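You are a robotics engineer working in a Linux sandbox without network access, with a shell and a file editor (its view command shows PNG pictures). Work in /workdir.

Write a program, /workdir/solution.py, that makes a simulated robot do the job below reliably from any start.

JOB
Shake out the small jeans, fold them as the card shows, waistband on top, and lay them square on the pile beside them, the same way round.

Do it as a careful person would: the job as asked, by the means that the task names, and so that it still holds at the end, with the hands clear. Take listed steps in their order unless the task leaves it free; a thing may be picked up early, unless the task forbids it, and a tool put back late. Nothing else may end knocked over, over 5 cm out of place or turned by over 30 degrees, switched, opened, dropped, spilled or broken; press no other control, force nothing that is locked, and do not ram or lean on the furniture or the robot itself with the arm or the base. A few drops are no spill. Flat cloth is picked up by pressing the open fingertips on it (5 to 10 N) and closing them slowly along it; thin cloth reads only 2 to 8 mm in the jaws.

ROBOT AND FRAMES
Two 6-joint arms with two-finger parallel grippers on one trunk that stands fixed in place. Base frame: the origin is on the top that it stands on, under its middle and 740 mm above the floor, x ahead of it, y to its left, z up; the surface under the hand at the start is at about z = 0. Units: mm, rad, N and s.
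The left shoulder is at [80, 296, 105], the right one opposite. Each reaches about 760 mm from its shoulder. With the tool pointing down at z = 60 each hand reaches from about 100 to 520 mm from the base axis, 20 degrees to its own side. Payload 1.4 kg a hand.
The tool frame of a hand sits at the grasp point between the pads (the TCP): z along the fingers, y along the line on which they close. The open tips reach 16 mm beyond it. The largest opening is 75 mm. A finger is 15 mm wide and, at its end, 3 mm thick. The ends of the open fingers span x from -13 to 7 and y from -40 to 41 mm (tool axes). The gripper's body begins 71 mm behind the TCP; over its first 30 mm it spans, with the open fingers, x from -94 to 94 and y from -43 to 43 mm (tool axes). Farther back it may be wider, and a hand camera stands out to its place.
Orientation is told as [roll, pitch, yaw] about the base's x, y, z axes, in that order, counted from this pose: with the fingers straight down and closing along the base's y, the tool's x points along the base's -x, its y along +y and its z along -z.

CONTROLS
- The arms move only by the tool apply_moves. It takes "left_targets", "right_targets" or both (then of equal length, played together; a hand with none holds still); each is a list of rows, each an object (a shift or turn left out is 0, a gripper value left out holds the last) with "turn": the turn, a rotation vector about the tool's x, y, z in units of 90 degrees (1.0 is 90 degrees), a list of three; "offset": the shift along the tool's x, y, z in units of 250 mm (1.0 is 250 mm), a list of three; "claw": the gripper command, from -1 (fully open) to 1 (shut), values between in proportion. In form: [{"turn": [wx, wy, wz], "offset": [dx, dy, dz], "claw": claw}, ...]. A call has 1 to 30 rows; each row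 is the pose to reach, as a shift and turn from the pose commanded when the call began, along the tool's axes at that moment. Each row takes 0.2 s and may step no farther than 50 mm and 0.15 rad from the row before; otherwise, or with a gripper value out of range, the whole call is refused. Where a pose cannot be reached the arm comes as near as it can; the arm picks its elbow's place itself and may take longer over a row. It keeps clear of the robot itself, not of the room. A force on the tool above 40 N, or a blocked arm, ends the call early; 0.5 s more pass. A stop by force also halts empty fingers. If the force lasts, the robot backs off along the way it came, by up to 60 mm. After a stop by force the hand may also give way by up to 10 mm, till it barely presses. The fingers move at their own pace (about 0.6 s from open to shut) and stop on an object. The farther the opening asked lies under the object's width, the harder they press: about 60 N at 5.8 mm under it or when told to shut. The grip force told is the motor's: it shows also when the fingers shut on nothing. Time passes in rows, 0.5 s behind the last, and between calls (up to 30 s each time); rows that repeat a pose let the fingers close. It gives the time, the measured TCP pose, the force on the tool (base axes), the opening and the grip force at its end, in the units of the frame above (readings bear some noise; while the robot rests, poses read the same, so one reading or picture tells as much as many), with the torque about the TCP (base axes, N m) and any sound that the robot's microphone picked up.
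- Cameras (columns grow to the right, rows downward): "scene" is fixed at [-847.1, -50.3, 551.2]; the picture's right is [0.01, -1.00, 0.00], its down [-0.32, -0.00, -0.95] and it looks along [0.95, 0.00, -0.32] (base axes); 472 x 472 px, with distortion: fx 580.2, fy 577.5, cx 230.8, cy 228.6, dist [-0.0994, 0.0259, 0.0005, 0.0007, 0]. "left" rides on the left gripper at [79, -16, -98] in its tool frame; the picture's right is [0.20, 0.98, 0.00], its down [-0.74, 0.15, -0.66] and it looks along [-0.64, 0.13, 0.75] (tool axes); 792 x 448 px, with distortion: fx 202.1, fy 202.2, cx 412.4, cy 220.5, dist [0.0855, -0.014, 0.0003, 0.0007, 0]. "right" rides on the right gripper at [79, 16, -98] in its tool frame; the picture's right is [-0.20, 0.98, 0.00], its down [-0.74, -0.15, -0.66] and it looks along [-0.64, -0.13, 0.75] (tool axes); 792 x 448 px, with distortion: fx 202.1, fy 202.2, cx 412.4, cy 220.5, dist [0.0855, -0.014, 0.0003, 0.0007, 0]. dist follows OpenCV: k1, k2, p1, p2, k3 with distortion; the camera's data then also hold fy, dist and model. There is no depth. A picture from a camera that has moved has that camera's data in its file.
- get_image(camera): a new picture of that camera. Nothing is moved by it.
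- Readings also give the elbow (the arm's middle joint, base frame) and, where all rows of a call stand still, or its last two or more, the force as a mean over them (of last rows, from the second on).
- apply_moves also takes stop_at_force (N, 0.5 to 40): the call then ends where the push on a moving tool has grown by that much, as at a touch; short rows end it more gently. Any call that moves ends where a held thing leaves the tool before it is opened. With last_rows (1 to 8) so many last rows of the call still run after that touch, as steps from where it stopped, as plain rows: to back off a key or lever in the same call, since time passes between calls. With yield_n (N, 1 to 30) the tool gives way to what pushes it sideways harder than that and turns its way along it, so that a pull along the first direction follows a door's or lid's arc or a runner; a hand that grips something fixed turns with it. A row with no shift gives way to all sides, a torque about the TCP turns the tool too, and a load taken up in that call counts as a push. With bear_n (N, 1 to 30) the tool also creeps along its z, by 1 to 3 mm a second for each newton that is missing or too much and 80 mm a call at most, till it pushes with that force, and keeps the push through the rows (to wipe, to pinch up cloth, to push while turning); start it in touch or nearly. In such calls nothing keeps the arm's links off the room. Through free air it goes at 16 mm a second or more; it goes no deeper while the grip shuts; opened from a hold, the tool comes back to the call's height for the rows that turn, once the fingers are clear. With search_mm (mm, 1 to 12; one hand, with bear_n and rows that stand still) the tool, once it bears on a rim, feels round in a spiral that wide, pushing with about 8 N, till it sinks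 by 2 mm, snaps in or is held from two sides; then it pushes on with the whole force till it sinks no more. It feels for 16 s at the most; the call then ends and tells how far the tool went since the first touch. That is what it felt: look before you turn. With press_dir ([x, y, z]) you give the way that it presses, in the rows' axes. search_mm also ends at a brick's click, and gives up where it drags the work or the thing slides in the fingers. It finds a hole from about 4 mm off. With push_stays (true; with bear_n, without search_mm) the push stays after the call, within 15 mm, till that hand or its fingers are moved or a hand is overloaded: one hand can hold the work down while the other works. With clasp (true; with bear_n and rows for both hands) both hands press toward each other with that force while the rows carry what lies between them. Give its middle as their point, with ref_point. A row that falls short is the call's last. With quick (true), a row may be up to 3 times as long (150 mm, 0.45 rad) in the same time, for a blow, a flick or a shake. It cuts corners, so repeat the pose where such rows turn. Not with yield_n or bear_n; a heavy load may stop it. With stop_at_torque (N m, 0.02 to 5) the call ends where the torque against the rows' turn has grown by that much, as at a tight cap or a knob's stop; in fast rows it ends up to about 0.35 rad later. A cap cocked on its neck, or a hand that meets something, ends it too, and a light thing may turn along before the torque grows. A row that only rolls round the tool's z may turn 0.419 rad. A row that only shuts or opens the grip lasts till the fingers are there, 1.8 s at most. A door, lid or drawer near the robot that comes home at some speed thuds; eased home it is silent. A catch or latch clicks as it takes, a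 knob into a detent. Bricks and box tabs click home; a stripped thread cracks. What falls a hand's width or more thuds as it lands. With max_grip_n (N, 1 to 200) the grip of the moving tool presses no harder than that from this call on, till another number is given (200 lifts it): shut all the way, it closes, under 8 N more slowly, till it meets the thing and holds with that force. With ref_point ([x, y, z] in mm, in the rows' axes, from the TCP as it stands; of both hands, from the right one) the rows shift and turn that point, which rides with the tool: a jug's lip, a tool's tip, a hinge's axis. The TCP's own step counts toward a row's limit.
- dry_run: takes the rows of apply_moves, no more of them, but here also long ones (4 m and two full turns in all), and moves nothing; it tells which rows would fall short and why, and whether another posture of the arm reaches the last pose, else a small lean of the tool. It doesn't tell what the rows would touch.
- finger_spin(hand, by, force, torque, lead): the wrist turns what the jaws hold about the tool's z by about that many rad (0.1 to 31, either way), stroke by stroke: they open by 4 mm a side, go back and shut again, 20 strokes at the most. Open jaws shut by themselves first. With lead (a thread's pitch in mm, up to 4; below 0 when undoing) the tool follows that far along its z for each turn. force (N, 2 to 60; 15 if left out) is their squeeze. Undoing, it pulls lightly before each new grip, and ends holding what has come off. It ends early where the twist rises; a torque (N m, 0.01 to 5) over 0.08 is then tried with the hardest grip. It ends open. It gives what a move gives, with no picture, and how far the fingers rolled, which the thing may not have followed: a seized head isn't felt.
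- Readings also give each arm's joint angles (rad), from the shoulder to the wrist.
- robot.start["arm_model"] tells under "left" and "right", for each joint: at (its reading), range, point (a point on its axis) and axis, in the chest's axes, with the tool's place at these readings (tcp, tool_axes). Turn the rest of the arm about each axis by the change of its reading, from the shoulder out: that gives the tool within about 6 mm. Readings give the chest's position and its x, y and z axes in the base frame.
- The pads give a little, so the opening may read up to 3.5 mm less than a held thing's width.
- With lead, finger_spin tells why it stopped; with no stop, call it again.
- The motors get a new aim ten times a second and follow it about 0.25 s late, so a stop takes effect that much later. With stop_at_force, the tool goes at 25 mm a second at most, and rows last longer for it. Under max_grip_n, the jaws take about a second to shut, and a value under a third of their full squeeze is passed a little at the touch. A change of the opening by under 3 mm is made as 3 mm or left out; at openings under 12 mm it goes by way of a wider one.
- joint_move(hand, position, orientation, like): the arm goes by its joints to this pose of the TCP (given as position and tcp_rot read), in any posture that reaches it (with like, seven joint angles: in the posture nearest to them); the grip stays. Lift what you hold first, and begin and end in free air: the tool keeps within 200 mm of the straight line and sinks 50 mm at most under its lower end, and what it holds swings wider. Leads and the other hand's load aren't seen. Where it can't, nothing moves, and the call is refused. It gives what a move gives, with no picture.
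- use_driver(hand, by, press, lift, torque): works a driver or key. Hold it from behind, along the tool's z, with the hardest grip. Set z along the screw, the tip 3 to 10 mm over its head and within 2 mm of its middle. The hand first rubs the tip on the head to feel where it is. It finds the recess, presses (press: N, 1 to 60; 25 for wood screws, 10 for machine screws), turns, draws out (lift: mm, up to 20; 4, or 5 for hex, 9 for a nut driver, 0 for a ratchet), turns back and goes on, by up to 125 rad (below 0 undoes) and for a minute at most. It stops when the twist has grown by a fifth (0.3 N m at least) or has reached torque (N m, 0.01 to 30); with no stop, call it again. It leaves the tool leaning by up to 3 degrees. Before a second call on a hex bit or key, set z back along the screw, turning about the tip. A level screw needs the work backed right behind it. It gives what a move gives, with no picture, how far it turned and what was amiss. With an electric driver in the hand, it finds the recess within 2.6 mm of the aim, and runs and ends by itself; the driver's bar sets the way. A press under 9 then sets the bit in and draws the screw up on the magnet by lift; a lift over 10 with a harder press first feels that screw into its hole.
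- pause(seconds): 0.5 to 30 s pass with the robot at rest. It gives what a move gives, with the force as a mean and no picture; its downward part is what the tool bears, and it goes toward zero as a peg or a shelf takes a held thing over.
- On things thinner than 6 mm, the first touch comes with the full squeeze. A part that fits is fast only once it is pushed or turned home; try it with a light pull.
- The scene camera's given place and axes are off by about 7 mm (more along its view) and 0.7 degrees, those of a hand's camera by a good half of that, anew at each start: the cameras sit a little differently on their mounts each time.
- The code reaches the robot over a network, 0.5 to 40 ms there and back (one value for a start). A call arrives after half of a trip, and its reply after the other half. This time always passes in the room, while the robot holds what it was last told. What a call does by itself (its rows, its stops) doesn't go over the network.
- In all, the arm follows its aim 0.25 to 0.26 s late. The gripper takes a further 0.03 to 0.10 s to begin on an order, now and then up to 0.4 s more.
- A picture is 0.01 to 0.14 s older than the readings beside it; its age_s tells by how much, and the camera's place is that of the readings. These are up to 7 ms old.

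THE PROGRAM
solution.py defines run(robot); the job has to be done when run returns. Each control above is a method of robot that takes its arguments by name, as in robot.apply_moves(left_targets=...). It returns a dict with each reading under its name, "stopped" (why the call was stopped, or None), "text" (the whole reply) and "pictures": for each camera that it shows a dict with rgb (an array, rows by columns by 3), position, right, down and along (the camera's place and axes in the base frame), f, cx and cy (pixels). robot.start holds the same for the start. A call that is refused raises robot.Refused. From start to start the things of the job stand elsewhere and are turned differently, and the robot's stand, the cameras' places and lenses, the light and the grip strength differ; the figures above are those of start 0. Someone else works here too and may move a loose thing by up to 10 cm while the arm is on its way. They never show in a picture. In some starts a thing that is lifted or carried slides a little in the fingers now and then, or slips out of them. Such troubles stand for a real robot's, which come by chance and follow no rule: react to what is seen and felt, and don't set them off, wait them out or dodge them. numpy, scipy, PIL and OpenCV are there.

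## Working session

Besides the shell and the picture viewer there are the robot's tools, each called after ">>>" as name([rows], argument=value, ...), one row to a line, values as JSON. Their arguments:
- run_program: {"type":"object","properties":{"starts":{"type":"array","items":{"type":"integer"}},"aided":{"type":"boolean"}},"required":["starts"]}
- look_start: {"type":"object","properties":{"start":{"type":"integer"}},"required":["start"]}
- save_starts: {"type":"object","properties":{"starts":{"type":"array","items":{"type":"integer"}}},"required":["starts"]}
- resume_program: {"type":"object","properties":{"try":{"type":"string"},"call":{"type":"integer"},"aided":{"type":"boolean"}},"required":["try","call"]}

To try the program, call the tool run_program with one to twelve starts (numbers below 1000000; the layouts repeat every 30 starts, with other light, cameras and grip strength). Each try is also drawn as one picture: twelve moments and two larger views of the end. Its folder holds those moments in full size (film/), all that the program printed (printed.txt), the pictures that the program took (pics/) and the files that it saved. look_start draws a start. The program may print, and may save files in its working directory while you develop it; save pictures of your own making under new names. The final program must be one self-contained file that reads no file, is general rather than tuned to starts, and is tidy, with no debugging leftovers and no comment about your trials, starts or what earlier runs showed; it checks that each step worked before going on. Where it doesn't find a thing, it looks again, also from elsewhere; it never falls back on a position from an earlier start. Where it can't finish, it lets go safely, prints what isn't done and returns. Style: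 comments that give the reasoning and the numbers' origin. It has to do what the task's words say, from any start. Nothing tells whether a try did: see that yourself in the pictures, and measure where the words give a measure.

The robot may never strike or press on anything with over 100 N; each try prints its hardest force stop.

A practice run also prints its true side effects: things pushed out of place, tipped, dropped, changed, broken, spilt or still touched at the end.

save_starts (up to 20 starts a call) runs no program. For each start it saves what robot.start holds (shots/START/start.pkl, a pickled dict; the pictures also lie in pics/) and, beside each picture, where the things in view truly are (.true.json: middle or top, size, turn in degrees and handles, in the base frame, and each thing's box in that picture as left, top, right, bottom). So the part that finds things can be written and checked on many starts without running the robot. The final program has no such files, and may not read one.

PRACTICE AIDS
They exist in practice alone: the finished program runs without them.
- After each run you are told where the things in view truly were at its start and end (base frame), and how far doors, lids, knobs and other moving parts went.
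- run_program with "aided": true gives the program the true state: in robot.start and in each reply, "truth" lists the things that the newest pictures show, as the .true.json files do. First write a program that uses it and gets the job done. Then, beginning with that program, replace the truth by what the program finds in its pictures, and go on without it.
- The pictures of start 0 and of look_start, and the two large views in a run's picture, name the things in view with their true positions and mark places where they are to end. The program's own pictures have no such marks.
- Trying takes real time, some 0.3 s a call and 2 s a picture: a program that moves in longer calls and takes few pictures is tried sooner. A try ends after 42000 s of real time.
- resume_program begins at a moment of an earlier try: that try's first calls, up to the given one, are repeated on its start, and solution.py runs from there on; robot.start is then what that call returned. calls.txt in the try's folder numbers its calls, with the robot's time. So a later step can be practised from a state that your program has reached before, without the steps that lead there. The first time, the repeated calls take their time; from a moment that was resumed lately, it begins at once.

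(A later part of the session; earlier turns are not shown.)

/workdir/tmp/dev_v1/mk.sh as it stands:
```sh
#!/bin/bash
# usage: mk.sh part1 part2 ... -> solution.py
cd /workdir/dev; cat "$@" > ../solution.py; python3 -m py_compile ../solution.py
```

View /workdir/tmp/a.png

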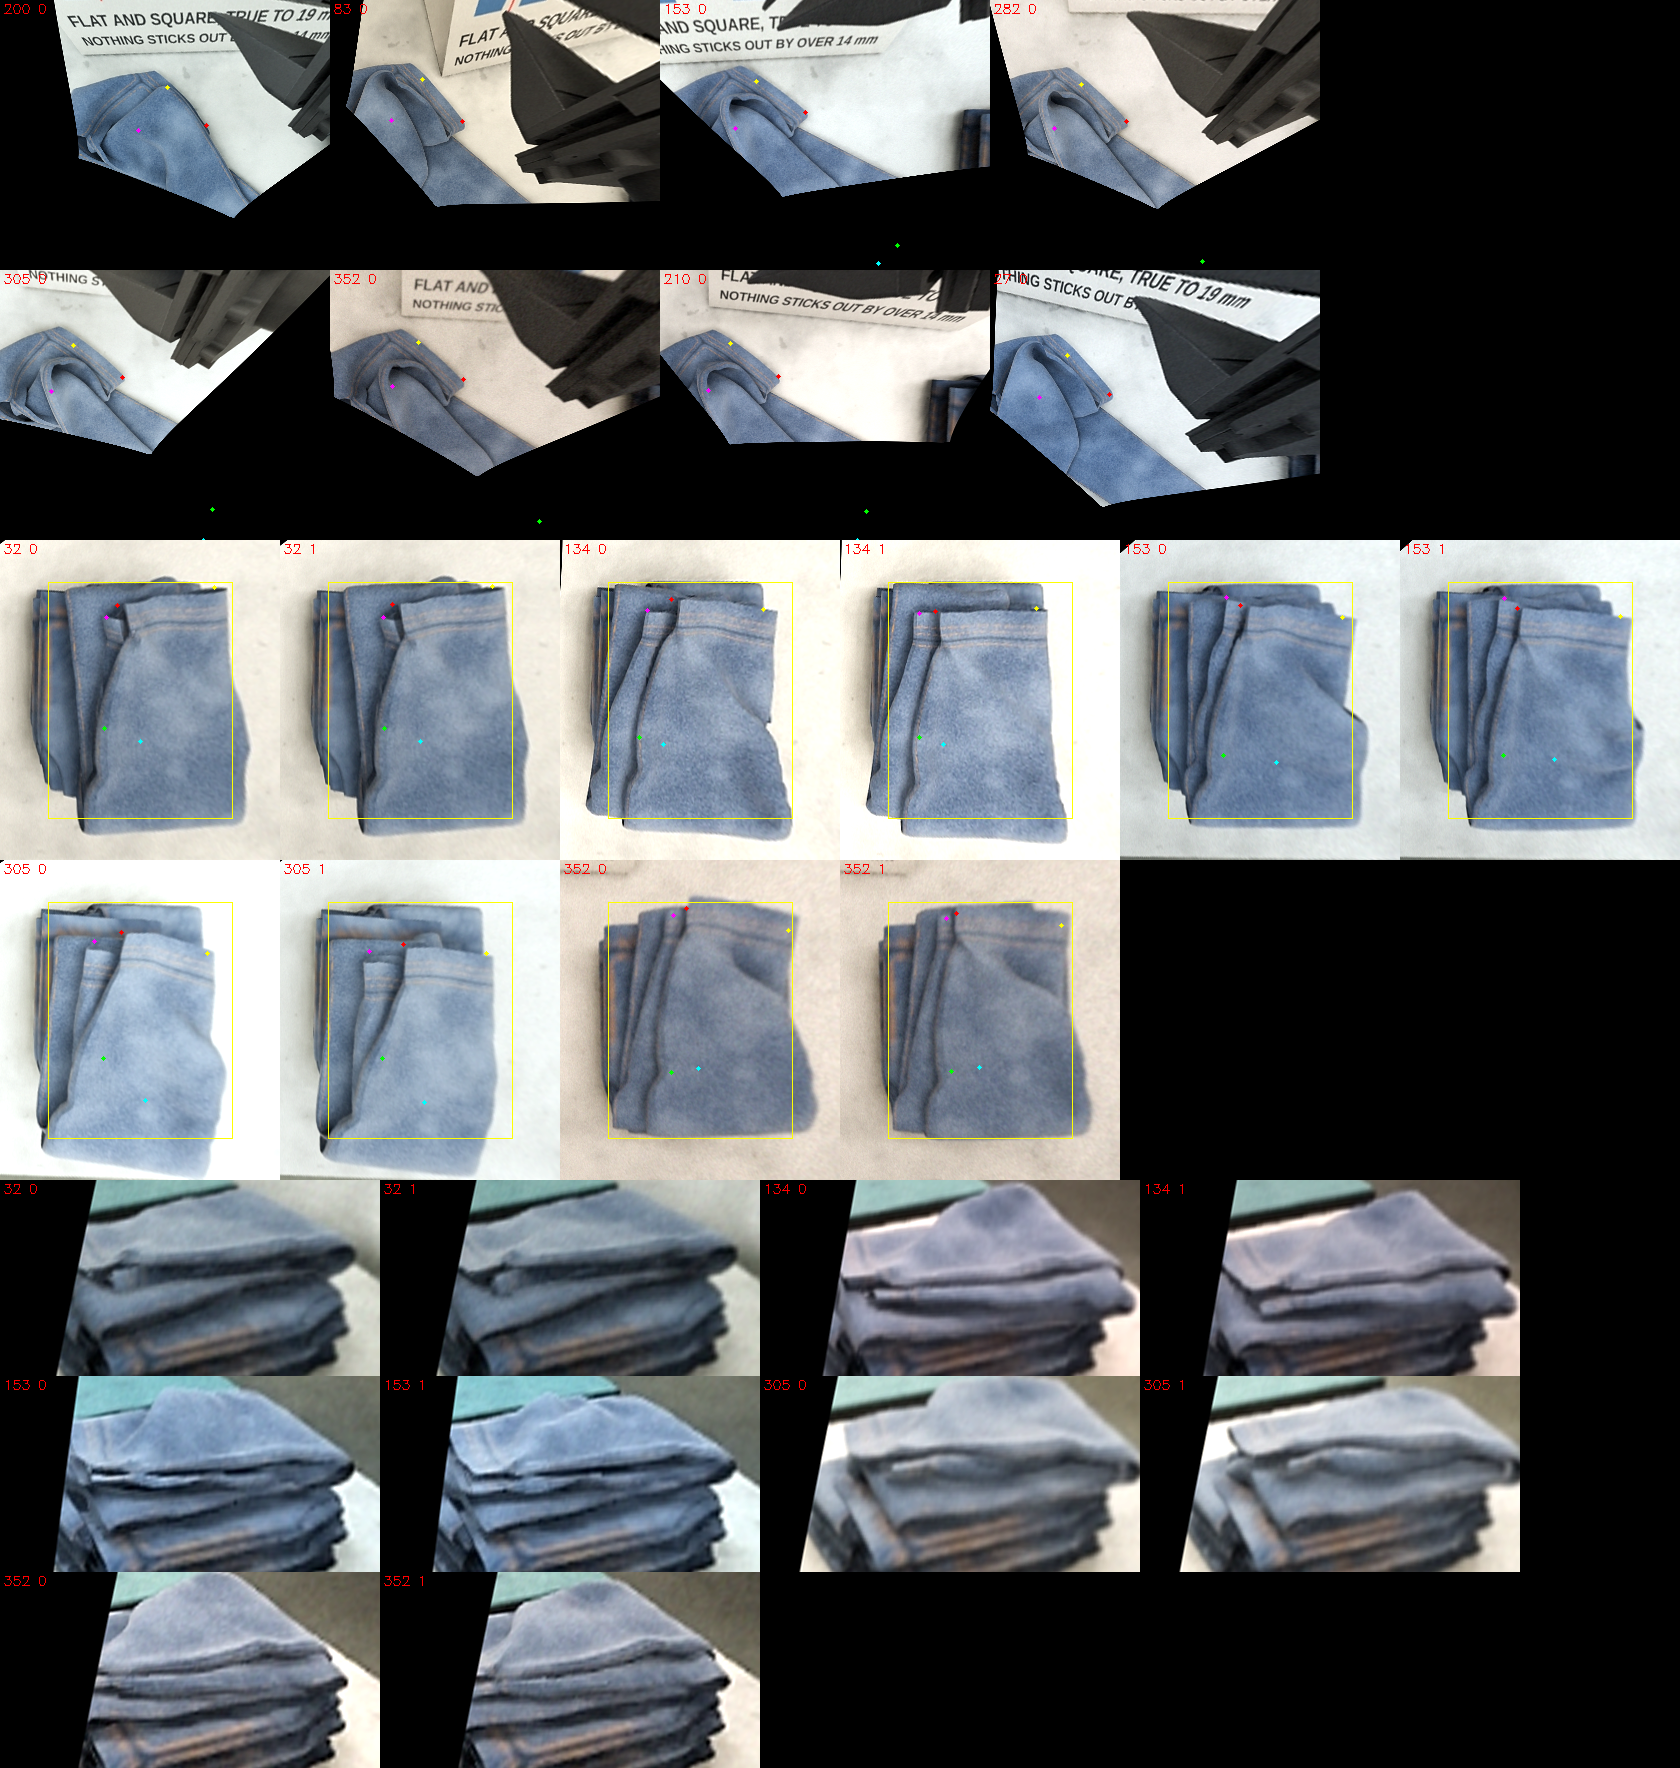

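```bash
cd /workdir; wc -l fin/*.py dev/*.py; cat fin/g_steps.py
```

```text
   188 fin/a_arms.py
   165 fin/b_plan.py
   106 fin/c_move.py
   190 fin/d_cam.py
   150 fin/e_find.py
    80 fin/f_grip.py
   315 fin/g_steps.py
    68 dev/air.py
    37 dev/an.py
   126 dev/arm.py
   167 dev/base.py
   143 dev/base_v1.py
    98 dev/cal.py
    12 dev/crops.py
   171 dev/dbg.py
    30 dev/e1.py
    63 dev/e10.py
    32 dev/e11.py
    84 dev/e12.py
    56 dev/e13.py
    54 dev/e14.py
    64 dev/e15.py
    46 dev/e16.py
    72 dev/e17.py
    42 dev/e18.py
    47 dev/e19.py
    25 dev/e2.py
    16 dev/e20.py
    27 dev/e3.py
    20 dev/e4.py
    46 dev/e5.py
    26 dev/e6.py
    22 dev/e7.py
    18 dev/e8.py
    45 dev/e9.py
    34 dev/fake.py
    18 dev/fakesee.py
    59 dev/front.py
    17 dev/grid.py
     4 dev/h0.py
    32 dev/kin.py
    20 dev/last.py
   144 dev/late.py
    13 dev/lay30.py
    66 dev/mid.py
    11 dev/mont.py
    11 dev/p1.py
    38 dev/p2.py
    12 dev/p3.py
    32 dev/p4.py
    28 dev/p5.py
    14 dev/p6.py
    10 dev/p7.py
   158 dev/plan.py
    22 dev/pv.py
    10 dev/q1.py
     8 dev/q2.py
     7 dev/q3.py
     9 dev/q4.py
     9 dev/q5.py
    12 dev/q6.py
     8 dev/q7.py
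    12 dev/q8.py
     9 dev/r1.py
    26 dev/r2.py
     8 dev/r3.py
    59 dev/reg.py
    31 dev/reg2.py
    57 dev/see.py
    14 dev/sm.py
    10 dev/tagpics.py
    67 dev/tail.py
    26 dev/tools.py
    12 dev/upright.py
    12 dev/v.py
    30 dev/view.py
    29 dev/vis.py
    33 dev/w1.py
    13 dev/w2.py
    17 dev/w3.py
    12 dev/w4.py
     6 dev/w5.py
     6 dev/x0.py
    16 dev/x1.py
    16 dev/x2.py
    28 dev/x3.py
    16 dev/zoom.py
  4222 total
# ------------------------------------------------------------------ step 1: looking round
# Postures (see Q_LOW) from which the cameras see the table from 40 cm up, well over the card. They differ in
# every wrist joint, as the calibration needs. The right hand's second one looks down on the table's right end.
RIGHT_VIEWS = [(-0.35, -0.4, 0, -0.22, -0.25, 1.9), (-0.67, 0.48, -0.82, -0.52, -0.63, 1.45),
               (0.19, -0.37, 0.19, -0.15, -0.62, 0.25), (0.5, -0.4, 0, -0.22, -0.25, 1.9)]
LEFT_VIEWS = [(-0.6, -0.4, 0, -0.22, 0.25, -1.9), (-1.15, -0.4, 0, -0.22, 0.25, -1.9),
              (-1.2, -0.37, 0.19, -0.15, 0.62, -0.25), (-1.25, -0.45, 0, -0.22, -0.25, 1.9)]
LEFT_RAISED = np.array([-0.05, -0.45, -0.2, -0.2, 0, -0.2])
LEFT_WATCHING = (-1.05, -0.57, -0.01, -0.29, 0.05, 2.0)         # beside the card, out of the hanging jeans' way


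def leave_wall(left):
    """The left hand starts between the wall and the card's end: it backs out, wrist first, before it rises."""
    out = left.reach(left.tip + TABLE.at(-80, -20, 20), wrist_angles(left.joints) - [0.15, 0, 0])
    try:
        left.follow([np.clip(out, Q_LOW, Q_HIGH), LEFT_RAISED])
    except Trouble:     # it brushed the wall
        left.follow([left.shifted(left.joints, TABLE.at(-30, -40, 20)), LEFT_RAISED])


def calibrated_views(arm, views, known=()):
    pics = [arm.first_picture]
    for nudge in (0.0, 0.1):
        for view in views:
            arm.go(np.array(view) + nudge * np.array([1, 0, -1, 0, 1, 0]))
            pics.append(arm.picture())
        fitted = calibrate(arm, pics, known)
        if fitted is not None:
            return fitted[1:]
    raise Trouble("the %s hand's camera could not be calibrated" % arm.side)


def survey(left, right):
    """Calibrate both hands and find the card and the pile. Returns the points of the heap."""
    room = right.room
    leave_wall(left)
    near = calibrated_views(right, RIGHT_VIEWS)
    right.go(RIGHT_VIEWS[0])
    pics = near + calibrated_views(left, LEFT_VIEWS, near)
    room.card = find_card(pics) or look_for(right, TABLE.area((150, 600), (250, 350), 130),
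                                            lambda pic: find_card(pics + [pic]), "the card")
    left.go(LEFT_WATCHING)

    def sort_out(pic):
        pieces = cloth_in(room, near + [pic])
        if len(pieces) > 1:
            place = pieces[0].mean(0)
            room.pile = find_pile(room, pic, place, pile_top(near, place))
        return max(pieces[1:], key=len) if room.pile else None

    heap = sort_out(near.pop(1))
    return look_for(right, TABLE.area((300, 800), (-150, 150), 0), sort_out, "the pile") if heap is None else heap


def look_at_jeans(arm, points, height, read):
    """A new chart of the jeans that were last seen at these points, their points now, and what read makes of both."""
    def find(pic):
        chart = Chart(pic, height)
        pieces = [p for p in patches(arm.room, chart.denim) if np.median(arm.room.pile_gap(p)) > 30]
        found = read(chart, max(pieces, key=len)) if pieces else None
        return found and (chart, max(pieces, key=len), found)

    middle, long, wide = box(points)
    return look_for(arm, middle.area((-long / 2, long / 2), (-wide / 2, wide / 2), 10), find, "the pair of jeans")


# ------------------------------------------------------------------ step 2: shaking out
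def work_axes(room, needed=595):
    """The table's axes, shifted to the left if the pile leaves less than the needed stretch of x free."""
    return TABLE.moved(min(TABLE.of(room.pile.middle.origin)[0] - room.pile.width / 2 - needed, 0), 0)


def hanging(room, x, y, z, towards, rise, weights=(3, 1, 1), slack=6):
    """A knot for the hand that holds one corner of the band, with the jaws one over the other."""
    return Knot(work_axes(room).at(x, y, z), TABLE.pointing(towards, rise, 90), weights, slack)


ALOFT = (140, 85, 670, 95, 10, 2)       # by a corner, the jeans hang 625 mm long, and the arm sags 25 mm


def peel(arm, heap):
    """One leg lies folded across the waistband: take it by its tip and lay it back, away from the band.

    Returns where the band's corner should then lie. The distances are those of jeans dropped in this way.
    """
    for _ in range(3):
        chart, heap, axes = look_at_jeans(arm, heap, 8.0, lambda chart, points: heap_axes(points))
        tip = Frame(outermost(heap, 0.41 * axes.x - 0.91 * axes.y, 6), axes.angle)
        # The leg reaches 265 mm from the heap's middle. It goes along the other leg, or else to the left of the arm's base.
        ends = [axes.moved(0, 0, angle).at(265, 0) for angle in range(165, 0, -3)]
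        over, end = axes.at(42, 18), max(ends, key=lambda place: min(length(place - arm.base), 170))
        swing = np.clip(np.degrees(bearing(end - arm.base) - bearing(over - arm.base)), -70, 70)
        back = [Knot(place + z * UP, axes.closing(k * swing), (0.6, 0.1, 0.2), slack) for place, z, k, slack in
                ((over, 300, 0, 10), ((over + end) / 2, 220, 0.5, 15), (end, 45, 1, 10), (end, 130, 1, 15))]
        way = pinch(arm, Grip(tip.moved(-40, 53), 6, FULL_OPEN, 0, 0, FULL_OPEN, 7, np.eye(3)), chart, back)
        if way is not None and arm.width > 1.5:
            arm.follow(way[:-1], 40)
            let_go(arm, way[-1:], 50, 45)
            return axes.moved(-22, -80, -10)
        if way is not None:
            let_go(arm, way[:2], 50)
    raise Trouble("the upper leg could not be gripped")


def take_corner(arm, corner):
    """Nip the waistband's free corner, where it is folded at the side seam, and hang the jeans from it."""
    def find(pic):
        chart = Chart(pic, 8.0)
        found = find_corner(patch_near(room, chart, corner.origin), corner, (15, 85), 15, 35)
        return found and (chart, found)

    room = arm.room
    aloft = hanging(room, *ALOFT)
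    for bite in (18, 21, 24):       # a deeper bite holds more surely, but puckers the band
        chart, corner = look_for(arm, corner.area((-40, 180), (-30, 90), 5), find, "the waistband")
        turn = np.degrees(corner.angle - TABLE.angle)
        up = [hanging(room, *work_axes(room).of(corner.origin + k * (aloft.tip - corner.origin)), z, towards, rise, 0.4, 11)
              for k, z, towards, rise in ((0.25, 178, turn, -65), (0.65, 455, (turn + 95) / 2, -15))]
        way = pinch(arm, Grip(corner.moved(bite, 14, 180), 4, bite + 24, 1.5, 15, 5.6, 6, HALF_TURN), chart, up + [aloft])
        if way is not None and arm.width > 1.5:
            return arm.follow(way)
        if way is not None:
            let_go(arm, way[:2], 40)
    raise Trouble("the waistband could not be gripped")


# ------------------------------------------------------------------ step 3: leg on leg
# Two ways to lay the waist out, as knots (see hanging). The jeans are drawn along the table till the band's lower corner,
# 200 mm under the hand, meets it; the hand then draws the band towards the robot, so that this corner trails out flat.
LAYS = [[(220, 115, 480, 110, -10), (380, 130, 350, 110, -45), (520, 130, 235, 120, -70), (505, 20, 170, 120, -70),
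         (480, -80, 110, 105, -60), (470, -170, 35, 90, -50)],
        [(200, 105, 480, 60, -10), (350, 120, 340, 50, -50), (480, 135, 200, 60, -80), (430, 40, 150, 70, -75),
         (420, -70, 110, 80, -60), (470, -170, 35, 90, -50)]]
BACK_ALOFT = [(430, -20, 250, 90, -50, 0.5, 10), (300, 60, 480, 85, -10, 0.5, 10), ALOFT]


def free_corner(room, pic):
    """The band's far corner after a lay, unless it is tucked under: then the outline is blunt there."""
    axes = work_axes(room)
    points = patch_near(room, Chart(pic, 9.0), axes.at(350, 0))
    points = points[(axes.of(points)[0] > 330) & (room.pile_gap(points) > 15)]
    if len(points):
        corner = outermost(points, axes.moved(0, 0, 45).x, 2)
        return corner if opening_angle(points, corner) < 118 else None


def spread(arm, lay):
    """Shake the jeans and lay their waist out flat, keeping hold. Returns the place of the band's other corner."""
    room = arm.room
    shake(arm)
    way = arm.plan([hanging(room, *k, 0.5, 11) for k in lay[:2]] + [hanging(room, *k) for k in lay[2:-1]]
                   + [hanging(room, *lay[-1], (10, 2, 2), 3)])
    arm.follow(way[:3], 38)
    arm.follow(way[3:], 32)
    check_hold(arm)
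    return free_corner(room, arm.other.picture())


def join_corners(arm, corner):
    """Lay the held corner on the other one and grip both. Tells whether the jaws hold more than before.

    Let go, the fold would spring back. So one finger keeps it pinned while the other reaches past the lower corner.
    """
    def grip_at(place):
        return Grip(Frame(place, bearing(place - start)).moved(-21, 13, 17), 8, 46, 6, 22, 11, 6, np.eye(3))

    def sighted(place):
        chart = Chart(arm.picture(), 9.0)
        points = Chart.POINTS[ndimage.binary_opening(chart.denim & (chart.light > 0.2), iterations=2)]
        points, outward = points[length(points - place) < 55], grip_at(place).spot.moved(0, 0, -68).x
        return outermost(points, outward, 3) + 4 * outward if len(points) > 30 else place

    # As the band is folded over, the lower corner rolls outward by some 25 mm: look at it twice on the way.
    start, corner, single = arm.here.tip * [1, 1, 0], corner + TABLE.at(0, 25), arm.width
    for arc in (((0.15, 75, -25, (8, 0.3, 0.3), 5), (0.55, 105, 0, (8, 0.3, 0.3), 5)),
                ((0.8, 85, 0, (8, 0.3, 0.3), 4), (0.97, 55, 0, (20, 2, 2), 2))):
        spot = grip_at(corner).spot
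        arm.follow(arm.plan([Knot(start + k * (spot.origin - start) + z * UP, spot.closing(-10 * (k < 0.7), -tilt), *how)
                             for k, z, tilt, *how in arc]), 30)
        corner = sighted(corner)
    grip = grip_at(corner)
    wide = np.r_[np.arange(16, grip.opening - 3, 9.0), grip.opening]
    reach = [(w, jaws(grip, w - 3, tilt=tilt)) for w, tilt in zip(wide, np.linspace(-3, -9, len(wide)))]
    reach += [(grip.opening, jaws(grip, grip.opening, tilt=tilt)) for tilt in (0, None)]
    openings, knots = zip(*reach, *closing(grip))
    q = steer(arm, [jaws(grip, 4, tilt=0), *knots, *lifting(grip)], arm.aim)
    above = arm.shifted(q[0], 24 * UP)
    arm.play(arm.paced([above], 20) + [above])
    pressed = q[1:-2] + touch_down(arm, q[0], grip.force)
    stroke(arm, pressed[:len(reach)], openings, grip.force)
    stroke(arm, pressed[len(reach):], openings[len(reach):], grip.force)
    arm.follow([q[-2:]])
    check_hold(arm)
    return arm.width > single + 1.0


def halve(arm):
    """Fold the waist side seam on side seam; the hand ends up holding both corners of the band."""
    for lay in 3 * LAYS:
        corner = spread(arm, lay)
        if corner is not None and join_corners(arm, corner):
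            return
        arm.follow(arm.plan([hanging(arm.room, *k) for k in BACK_ALOFT]))
    raise Trouble("the corners of the waistband could not be joined")


# ------------------------------------------------------------------ step 4: the first fold of three
def lane_in(room):
    """Axes for drawing the jeans out: from beside the mast, past the card, to where the fold will lie, short of the pile."""
    axes = work_axes(room, 570)
    clear = -room.card.foot.of(axes.at(430, 0))[1]
    start, band = axes.at(16, 150), axes.at(300, np.clip(clear - 65, 120, 148))
    return Frame(band, bearing(band - start)).moved(226, 0)


def holding(frame, x, y, z, towards, rise, roll=0, weights=(1, 3, 1), slack=3):
    """A knot for the hand that holds both corners."""
    return Knot(frame.at(x, y, z), frame.pointing(towards, rise, roll), weights, slack)


HOIST = [(-80, 0, 400, 75, -10, 0, 0.5, 12), (-200, 0, 620, 95, 22, 0, 0.5, 10), (-510, 0, 665, 180, 28)]
DRAG = [(-410, 0, 615, 170, 20), (-310, 0, 578, 160, 15), (-200, 0, 500, 130, 10), (-80, 0, 400, 90, 8),
        (20, 0, 305, 90, 5), (60, 0, 240, 90, 0)]
FOLD_BACK = [(515, 100, 175, 90, 0), (435, 100, 185, 90, 0, -10), (345, 105, 150, 90, -5, -45), (255, 110, 105, 90, -20, -75),
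             (240, 110, 75, 90, -28, -90), (230, 70, 50, 90, -35, -90, 3, 1.5), (195, 45, 38, 90, -40, -90, 3, 1.5)]


def find_legs(room, pic, lane):
    """The corner of the hems at the side seam, as axes along the legs, and how wide both legs lie together."""
    points = patch_near(room, Chart(pic, 6.0), lane.at(-300, -45))
    x, y = lane.of(points)
    if len(points):
        hem = np.percentile(x, 0.5)
        legs = find_corner(points, lane.moved(hem, np.percentile(y[x < hem + 200], 5)), (20, 200), 100, 45)
        if legs is not None:
            x, y = legs.of(points)
            return legs, np.ptp(np.percentile(y[x < 200], [0.3, 99.7]))
    return None, np.inf


def draw_out(arm, lane):
    """Hang the halved jeans, shake them, and draw them out along the lane, hems first, till leg lies on leg."""
    hoist = [holding(lane, *k) for k in HOIST]
    # The hand first leans away from the pile, so that the wrist unwinds the right way round.
    away = [Knot(arm.here.tip + TABLE.at(-30, -8, 100), TABLE.closing(95, -15) @ turn_about(1, np.radians(-27)), 0.5, 8)]
    for widest in (150, 150, 155, 160, 170):        # one leg is 120 mm wide at the knee
        arm.follow(arm.plan(away + hoist))
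        shake(arm)
        way, away = arm.plan([holding(lane, *k) for k in DRAG]), []
        trim = arm.settle(1)
        arm.follow(way, 36, (trim, 0.5 * trim))
        check_hold(arm)
        legs, width = find_legs(arm.room, arm.other.picture(), lane)
        if width < widest:
            return legs, 0.5 * trim
    raise Trouble("the legs would not lie on each other")


def fold_waist_back(arm, legs, trim):
    """Lay the waist back over the legs and let go of it."""
    way = arm.plan([holding(legs, *k) for k in FOLD_BACK])
    arm.follow(way[:-2], 32, (trim, 0.4 * trim))
    arm.follow(way[-2:], 25, (0.4 * trim, 0.3 * trim))
    check_hold(arm)
    let_go(arm, arm.plan(backing_off(arm.here)), 32)


# ------------------------------------------------------------------ step 5: the second fold, onto the pile
LEAN = 42
BITE = 33
ONTO_PILE = [(-215, 245, 0), (-200, 185, 15), (-138, 135, 25), (-63, 95, 40), (-18, 55, 55), (0, 22, 60)]


def look_at_pile(arm):
    room = arm.room
    pile = room.pile
    return look_for(arm, pile.middle.area((-150, 150), (-125, 125), pile.top),
                    lambda pic: find_pile(room, pic, pile.middle.origin, pile.top), "the pile")


def lay_on_pile(arm, legs):
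    """Pinch the band with the legs under it, and lay the packet on the pile, fold first; the hems tuck under."""
    room = arm.room
    pile = room.pile = look_at_pile(arm)
    points, lean = legs.area((0, 420), (0, 170), 0), turn_about(1, np.radians(-LEAN))
    for bite in (BITE, BITE + 5, BITE + 10):
        chart, points, band = look_at_jeans(arm, points, 20.0, lambda chart, points: find_band(chart, points, legs.x))
        spot = band.moved(bite, 0, 180)
        end = pile.middle.moved((band.of(points)[0].max() - bite) / 2 + 8, 0)
        turn = (np.degrees(end.angle - spot.angle) + 180) % 360 - 180
        knots = [Knot(spot.at(x, 0, z), spot.closing(k * turn, -tilt) @ lean, weights, 6) for x, z, k, tilt, weights in
                 ((-47, 130, 0, 20, (1, 4, 1)), (-142, 225, 0.15, 0, (1, 4, 1)), (-222, 325, 0.5, 0, (0.3, 2, 0.3)))]
        knots += [Knot(end.at(x, 0, pile.top + 8 + z), end.closing(0, -tilt) @ lean,
                       *(((1, 4, 1), 2) if z > 60 else (3, 1.5))) for x, z, tilt in ONTO_PILE]
        way = pinch(arm, Grip(spot, 20, FULL_OPEN, 12, 15, 22, 9, lean), chart, knots + backing_off(knots[-1]))
        if way is not None and arm.width > 9:
            arm.follow(way[:6], 32)
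            check_hold(arm)
            trim = arm.settle(1)
            arm.follow(way[6:-3], 24, (trim, 0.3 * trim))
            return let_go(arm, way[-3:], 42, 25)
        if way is not None:
            let_go(arm, way[:2], 60)
    raise Trouble("the folded jeans could not be gripped")


def run(robot):
    room = Room()
    left, right = Arm(robot, room, "left"), Arm(robot, room, "right")
    left.other, right.other = right, left
    take_corner(right, peel(right, survey(left, right)))
    halve(right)
    legs, trim = draw_out(right, lane_in(room))
    fold_waist_back(right, legs, trim)
    lay_on_pile(right, legs)
```

```bash
cd /workdir; cat fin/f_grip.py; cat dev/x3.py; cat dev/mk.sh
```

```text
# ------------------------------------------------------------------ gripping
# A way to pinch cloth off the table. One fingertip presses on it at the spot, at this height, and stays there. The
# other begins an opening away along the spot's x, lower by drop (tilting the tool by up to so many degrees), and
# sweeps the cloth in. The hand stands still once the jaws are a bunch apart. hand turns the tool about the grip.
Grip = namedtuple("Grip", "spot height opening drop tilt bunch force hand")


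def jaws(grip, width, above=0.0, weights=100.0, slack=0.5, tilt=None):
    """The knot for a grip's jaws at this width."""
    if tilt is None:
        tilt = min(np.degrees(np.arcsin(min(grip.drop / width, 1.0))), grip.tilt)
    turn = grip.spot.closing(0, -tilt)
    return Knot(grip.spot.at(0, 0, grip.height + above) + turn[:, 1] * width / 2, turn @ grip.hand, weights, slack)


def closing(grip):
    """Openings and knots that shut a grip slowly; the fingers trail their order by 3 mm."""
    return [(w, jaws(grip, max(w + 3, grip.bunch))) for w in np.r_[np.arange(grip.opening - 8, 0, -8.0), 0.0, 0.0]]


def touch_down(arm, q, force):
    """From just above a posture, come down to it and press. Returns the trim found on the way."""
    trim = arm.settle()
    arm.play([arm.shifted(q, 10 * UP) + trim, q + trim, arm.pressing(q + trim, force - 1)])
    return trim


def stroke(arm, postures, openings, force):
    """Work the jaws while the fingertips press. A slight wiggle keeps each row from waiting for the fingers."""
    rows = [(arm.pressing(arm.shifted(q, 0.7 * (-1) ** k * arm.pose_at(q)[1][:, 0]), force), opening)
            for k, (q, opening) in enumerate(zip(postures, openings))]
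    try:
        arm.play(rows)
    except Trouble:     # cloth that gives way in the jaws can be taken for a lost hold; the width tells the truth
        arm.play(rows[-2:])


def lifting(grip):
    return [jaws(grip, grip.bunch, 5, 30, 1), jaws(grip, grip.bunch, 45, 5, 2)]


def pinch(arm, grip, chart, then):
    """Make a grip and return the way on, up and through the knots then; None if the cloth left its place in the chart."""
    down = [jaws(grip, grip.opening, *how) for how in ((85, (4, 1, 1), 4), (40, 20, 1), (0, 60, 1))]
    way = plan(arm, down + lifting(grip) + then)
    openings, knots = zip(*closing(grip))
    q = steer(arm, [jaws(grip, grip.opening), *knots], way[2][-1])
    arm.play(arm.way_to(way[0][-1], PEEK, 70.0))
    if changed(chart, Chart(arm.picture(), chart.height), grip.spot.origin) > 0.08:
        return None
    arm.play([(way[1][-1], grip.opening)] + [arm.shifted(q[0], 22 * UP)] * 2)
    trim = touch_down(arm, q[0], grip.force)
    stroke(arm, q[1:] + trim, openings, grip.force)
    return way[3:]


def let_go(arm, way, opening, mm=30.0):
    """Ease off, open the jaws and leave along a way."""
    arm.play([(arm.shifted(arm.aim, 5 * UP), opening)] * 2 + arm.paced(way, mm))


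def backing_off(knot):
    """Knots that draw the fingers out along themselves, so that they drag nothing, and then up."""
    tip, turn = knot.tip, knot.turn
    return [Knot(tip - back * turn[:, 2] + up * UP, turn, weights, slack)
            for back, up, weights, slack in ((20, 6, 3, 2), (55, 15, 3, 2), (55, 75, 0.3, 6))]


def check_hold(arm):
    if arm.width < 1.2:     # shut on nothing, the jaws read 0; one layer of denim reads 2
        raise Trouble("the jeans slipped out of the hand")


def shake(arm):
    """Two quick dips of a hand's breadth drop the creases out of what hangs from the hand."""
    high, low = arm.aim, arm.shifted(arm.aim, -70 * UP)
    arm.play([low, low, high, high] * 2 + [high] * 2, quick=True)
    check_hold(arm)


LEAN=(42,30)[N%2]; BITE=(30,36)[N//2%2]; log('PAR lean',LEAN,'bite',BITE)
_H,_D=HOIST,DRAG; STATE['drags']=0
def set_az():
    az=(0,15)[(N//4+STATE['drags'])%2]; STATE['az']=az
    HOIST[:]=HOIST[:2]+[(-510,0,665,180+az,28)]; DRAG[:3]=[(-410,0,615,170+az,20),(-310,0,578,160+az,15),(-200,0,500,130+az/2,10)]
def draw_out(arm, lane):
    away = [Knot(arm.here.tip + TABLE.at(-30, -8, 100), TABLE.closing(95, -15) @ turn_about(1, np.radians(-27)), 0.5, 8)]
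    for widest in (0, 150, 155, 170):
        set_az(); STATE['drags']+=1
        arm.follow(arm.plan(away + [holding(lane, *k) for k in HOIST]))
        shake(arm)
        way, away = arm.plan([holding(lane, *k) for k in DRAG]), []
        trim = arm.settle(1)
        arm.follow(way, 36, (trim, 0.5 * trim))
        check_hold(arm)
        legs, width = find_legs(arm.room, arm.other.picture(), lane); log('DRAG',STATE['az'],show(legs),width)
        if width < widest:
            return legs, 0.5 * trim
    raise Trouble("the legs would not lie on each other")
def after_run():
    a=ARMS['right']; p=a.room.pile; v=viewpoint(a,p.middle.area((-150,150),(-125,125),100)); a.play(a.way_to(v,PEEK,150.)); a.picture(); snap('side'); log('END',REC[-1]['truth'])
    turn=p.middle.closing(0)@turn_about(1,np.radians(-35)); first=True
    for x,y in ((-50,-62),(100,-45),(95,45)):
        ks=[Knot(p.middle.at(x,y,p.top+z),turn,0.5,1) for z in (85,36)]
        way=plan(a,ks) if first else a.plan(ks)
        a.play((a.way_to(way[0][-1],25,140.) if first else [(q,25) for q in a.paced(way[:1])])+a.paced(way[1:],20)+[a.pressing(way[1][-1],5)]*3); first=False; snap('pat')
        a.play(a.paced([way[0][-1]],25)); snap('up')
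    a.play(a.way_to(v,PEEK,150.)); a.picture(); snap('side'); log('END',REC[-1]['truth'])
#!/bin/bash
# usage: mk.sh [dev parts] -> solution.py from fin/*.py and the dev parts
cd /workdir; cat fin/*.py > solution.py; for f in "$@"; do cat dev/$f.py >> solution.py; done; python3 -m py_compile solution.py
```

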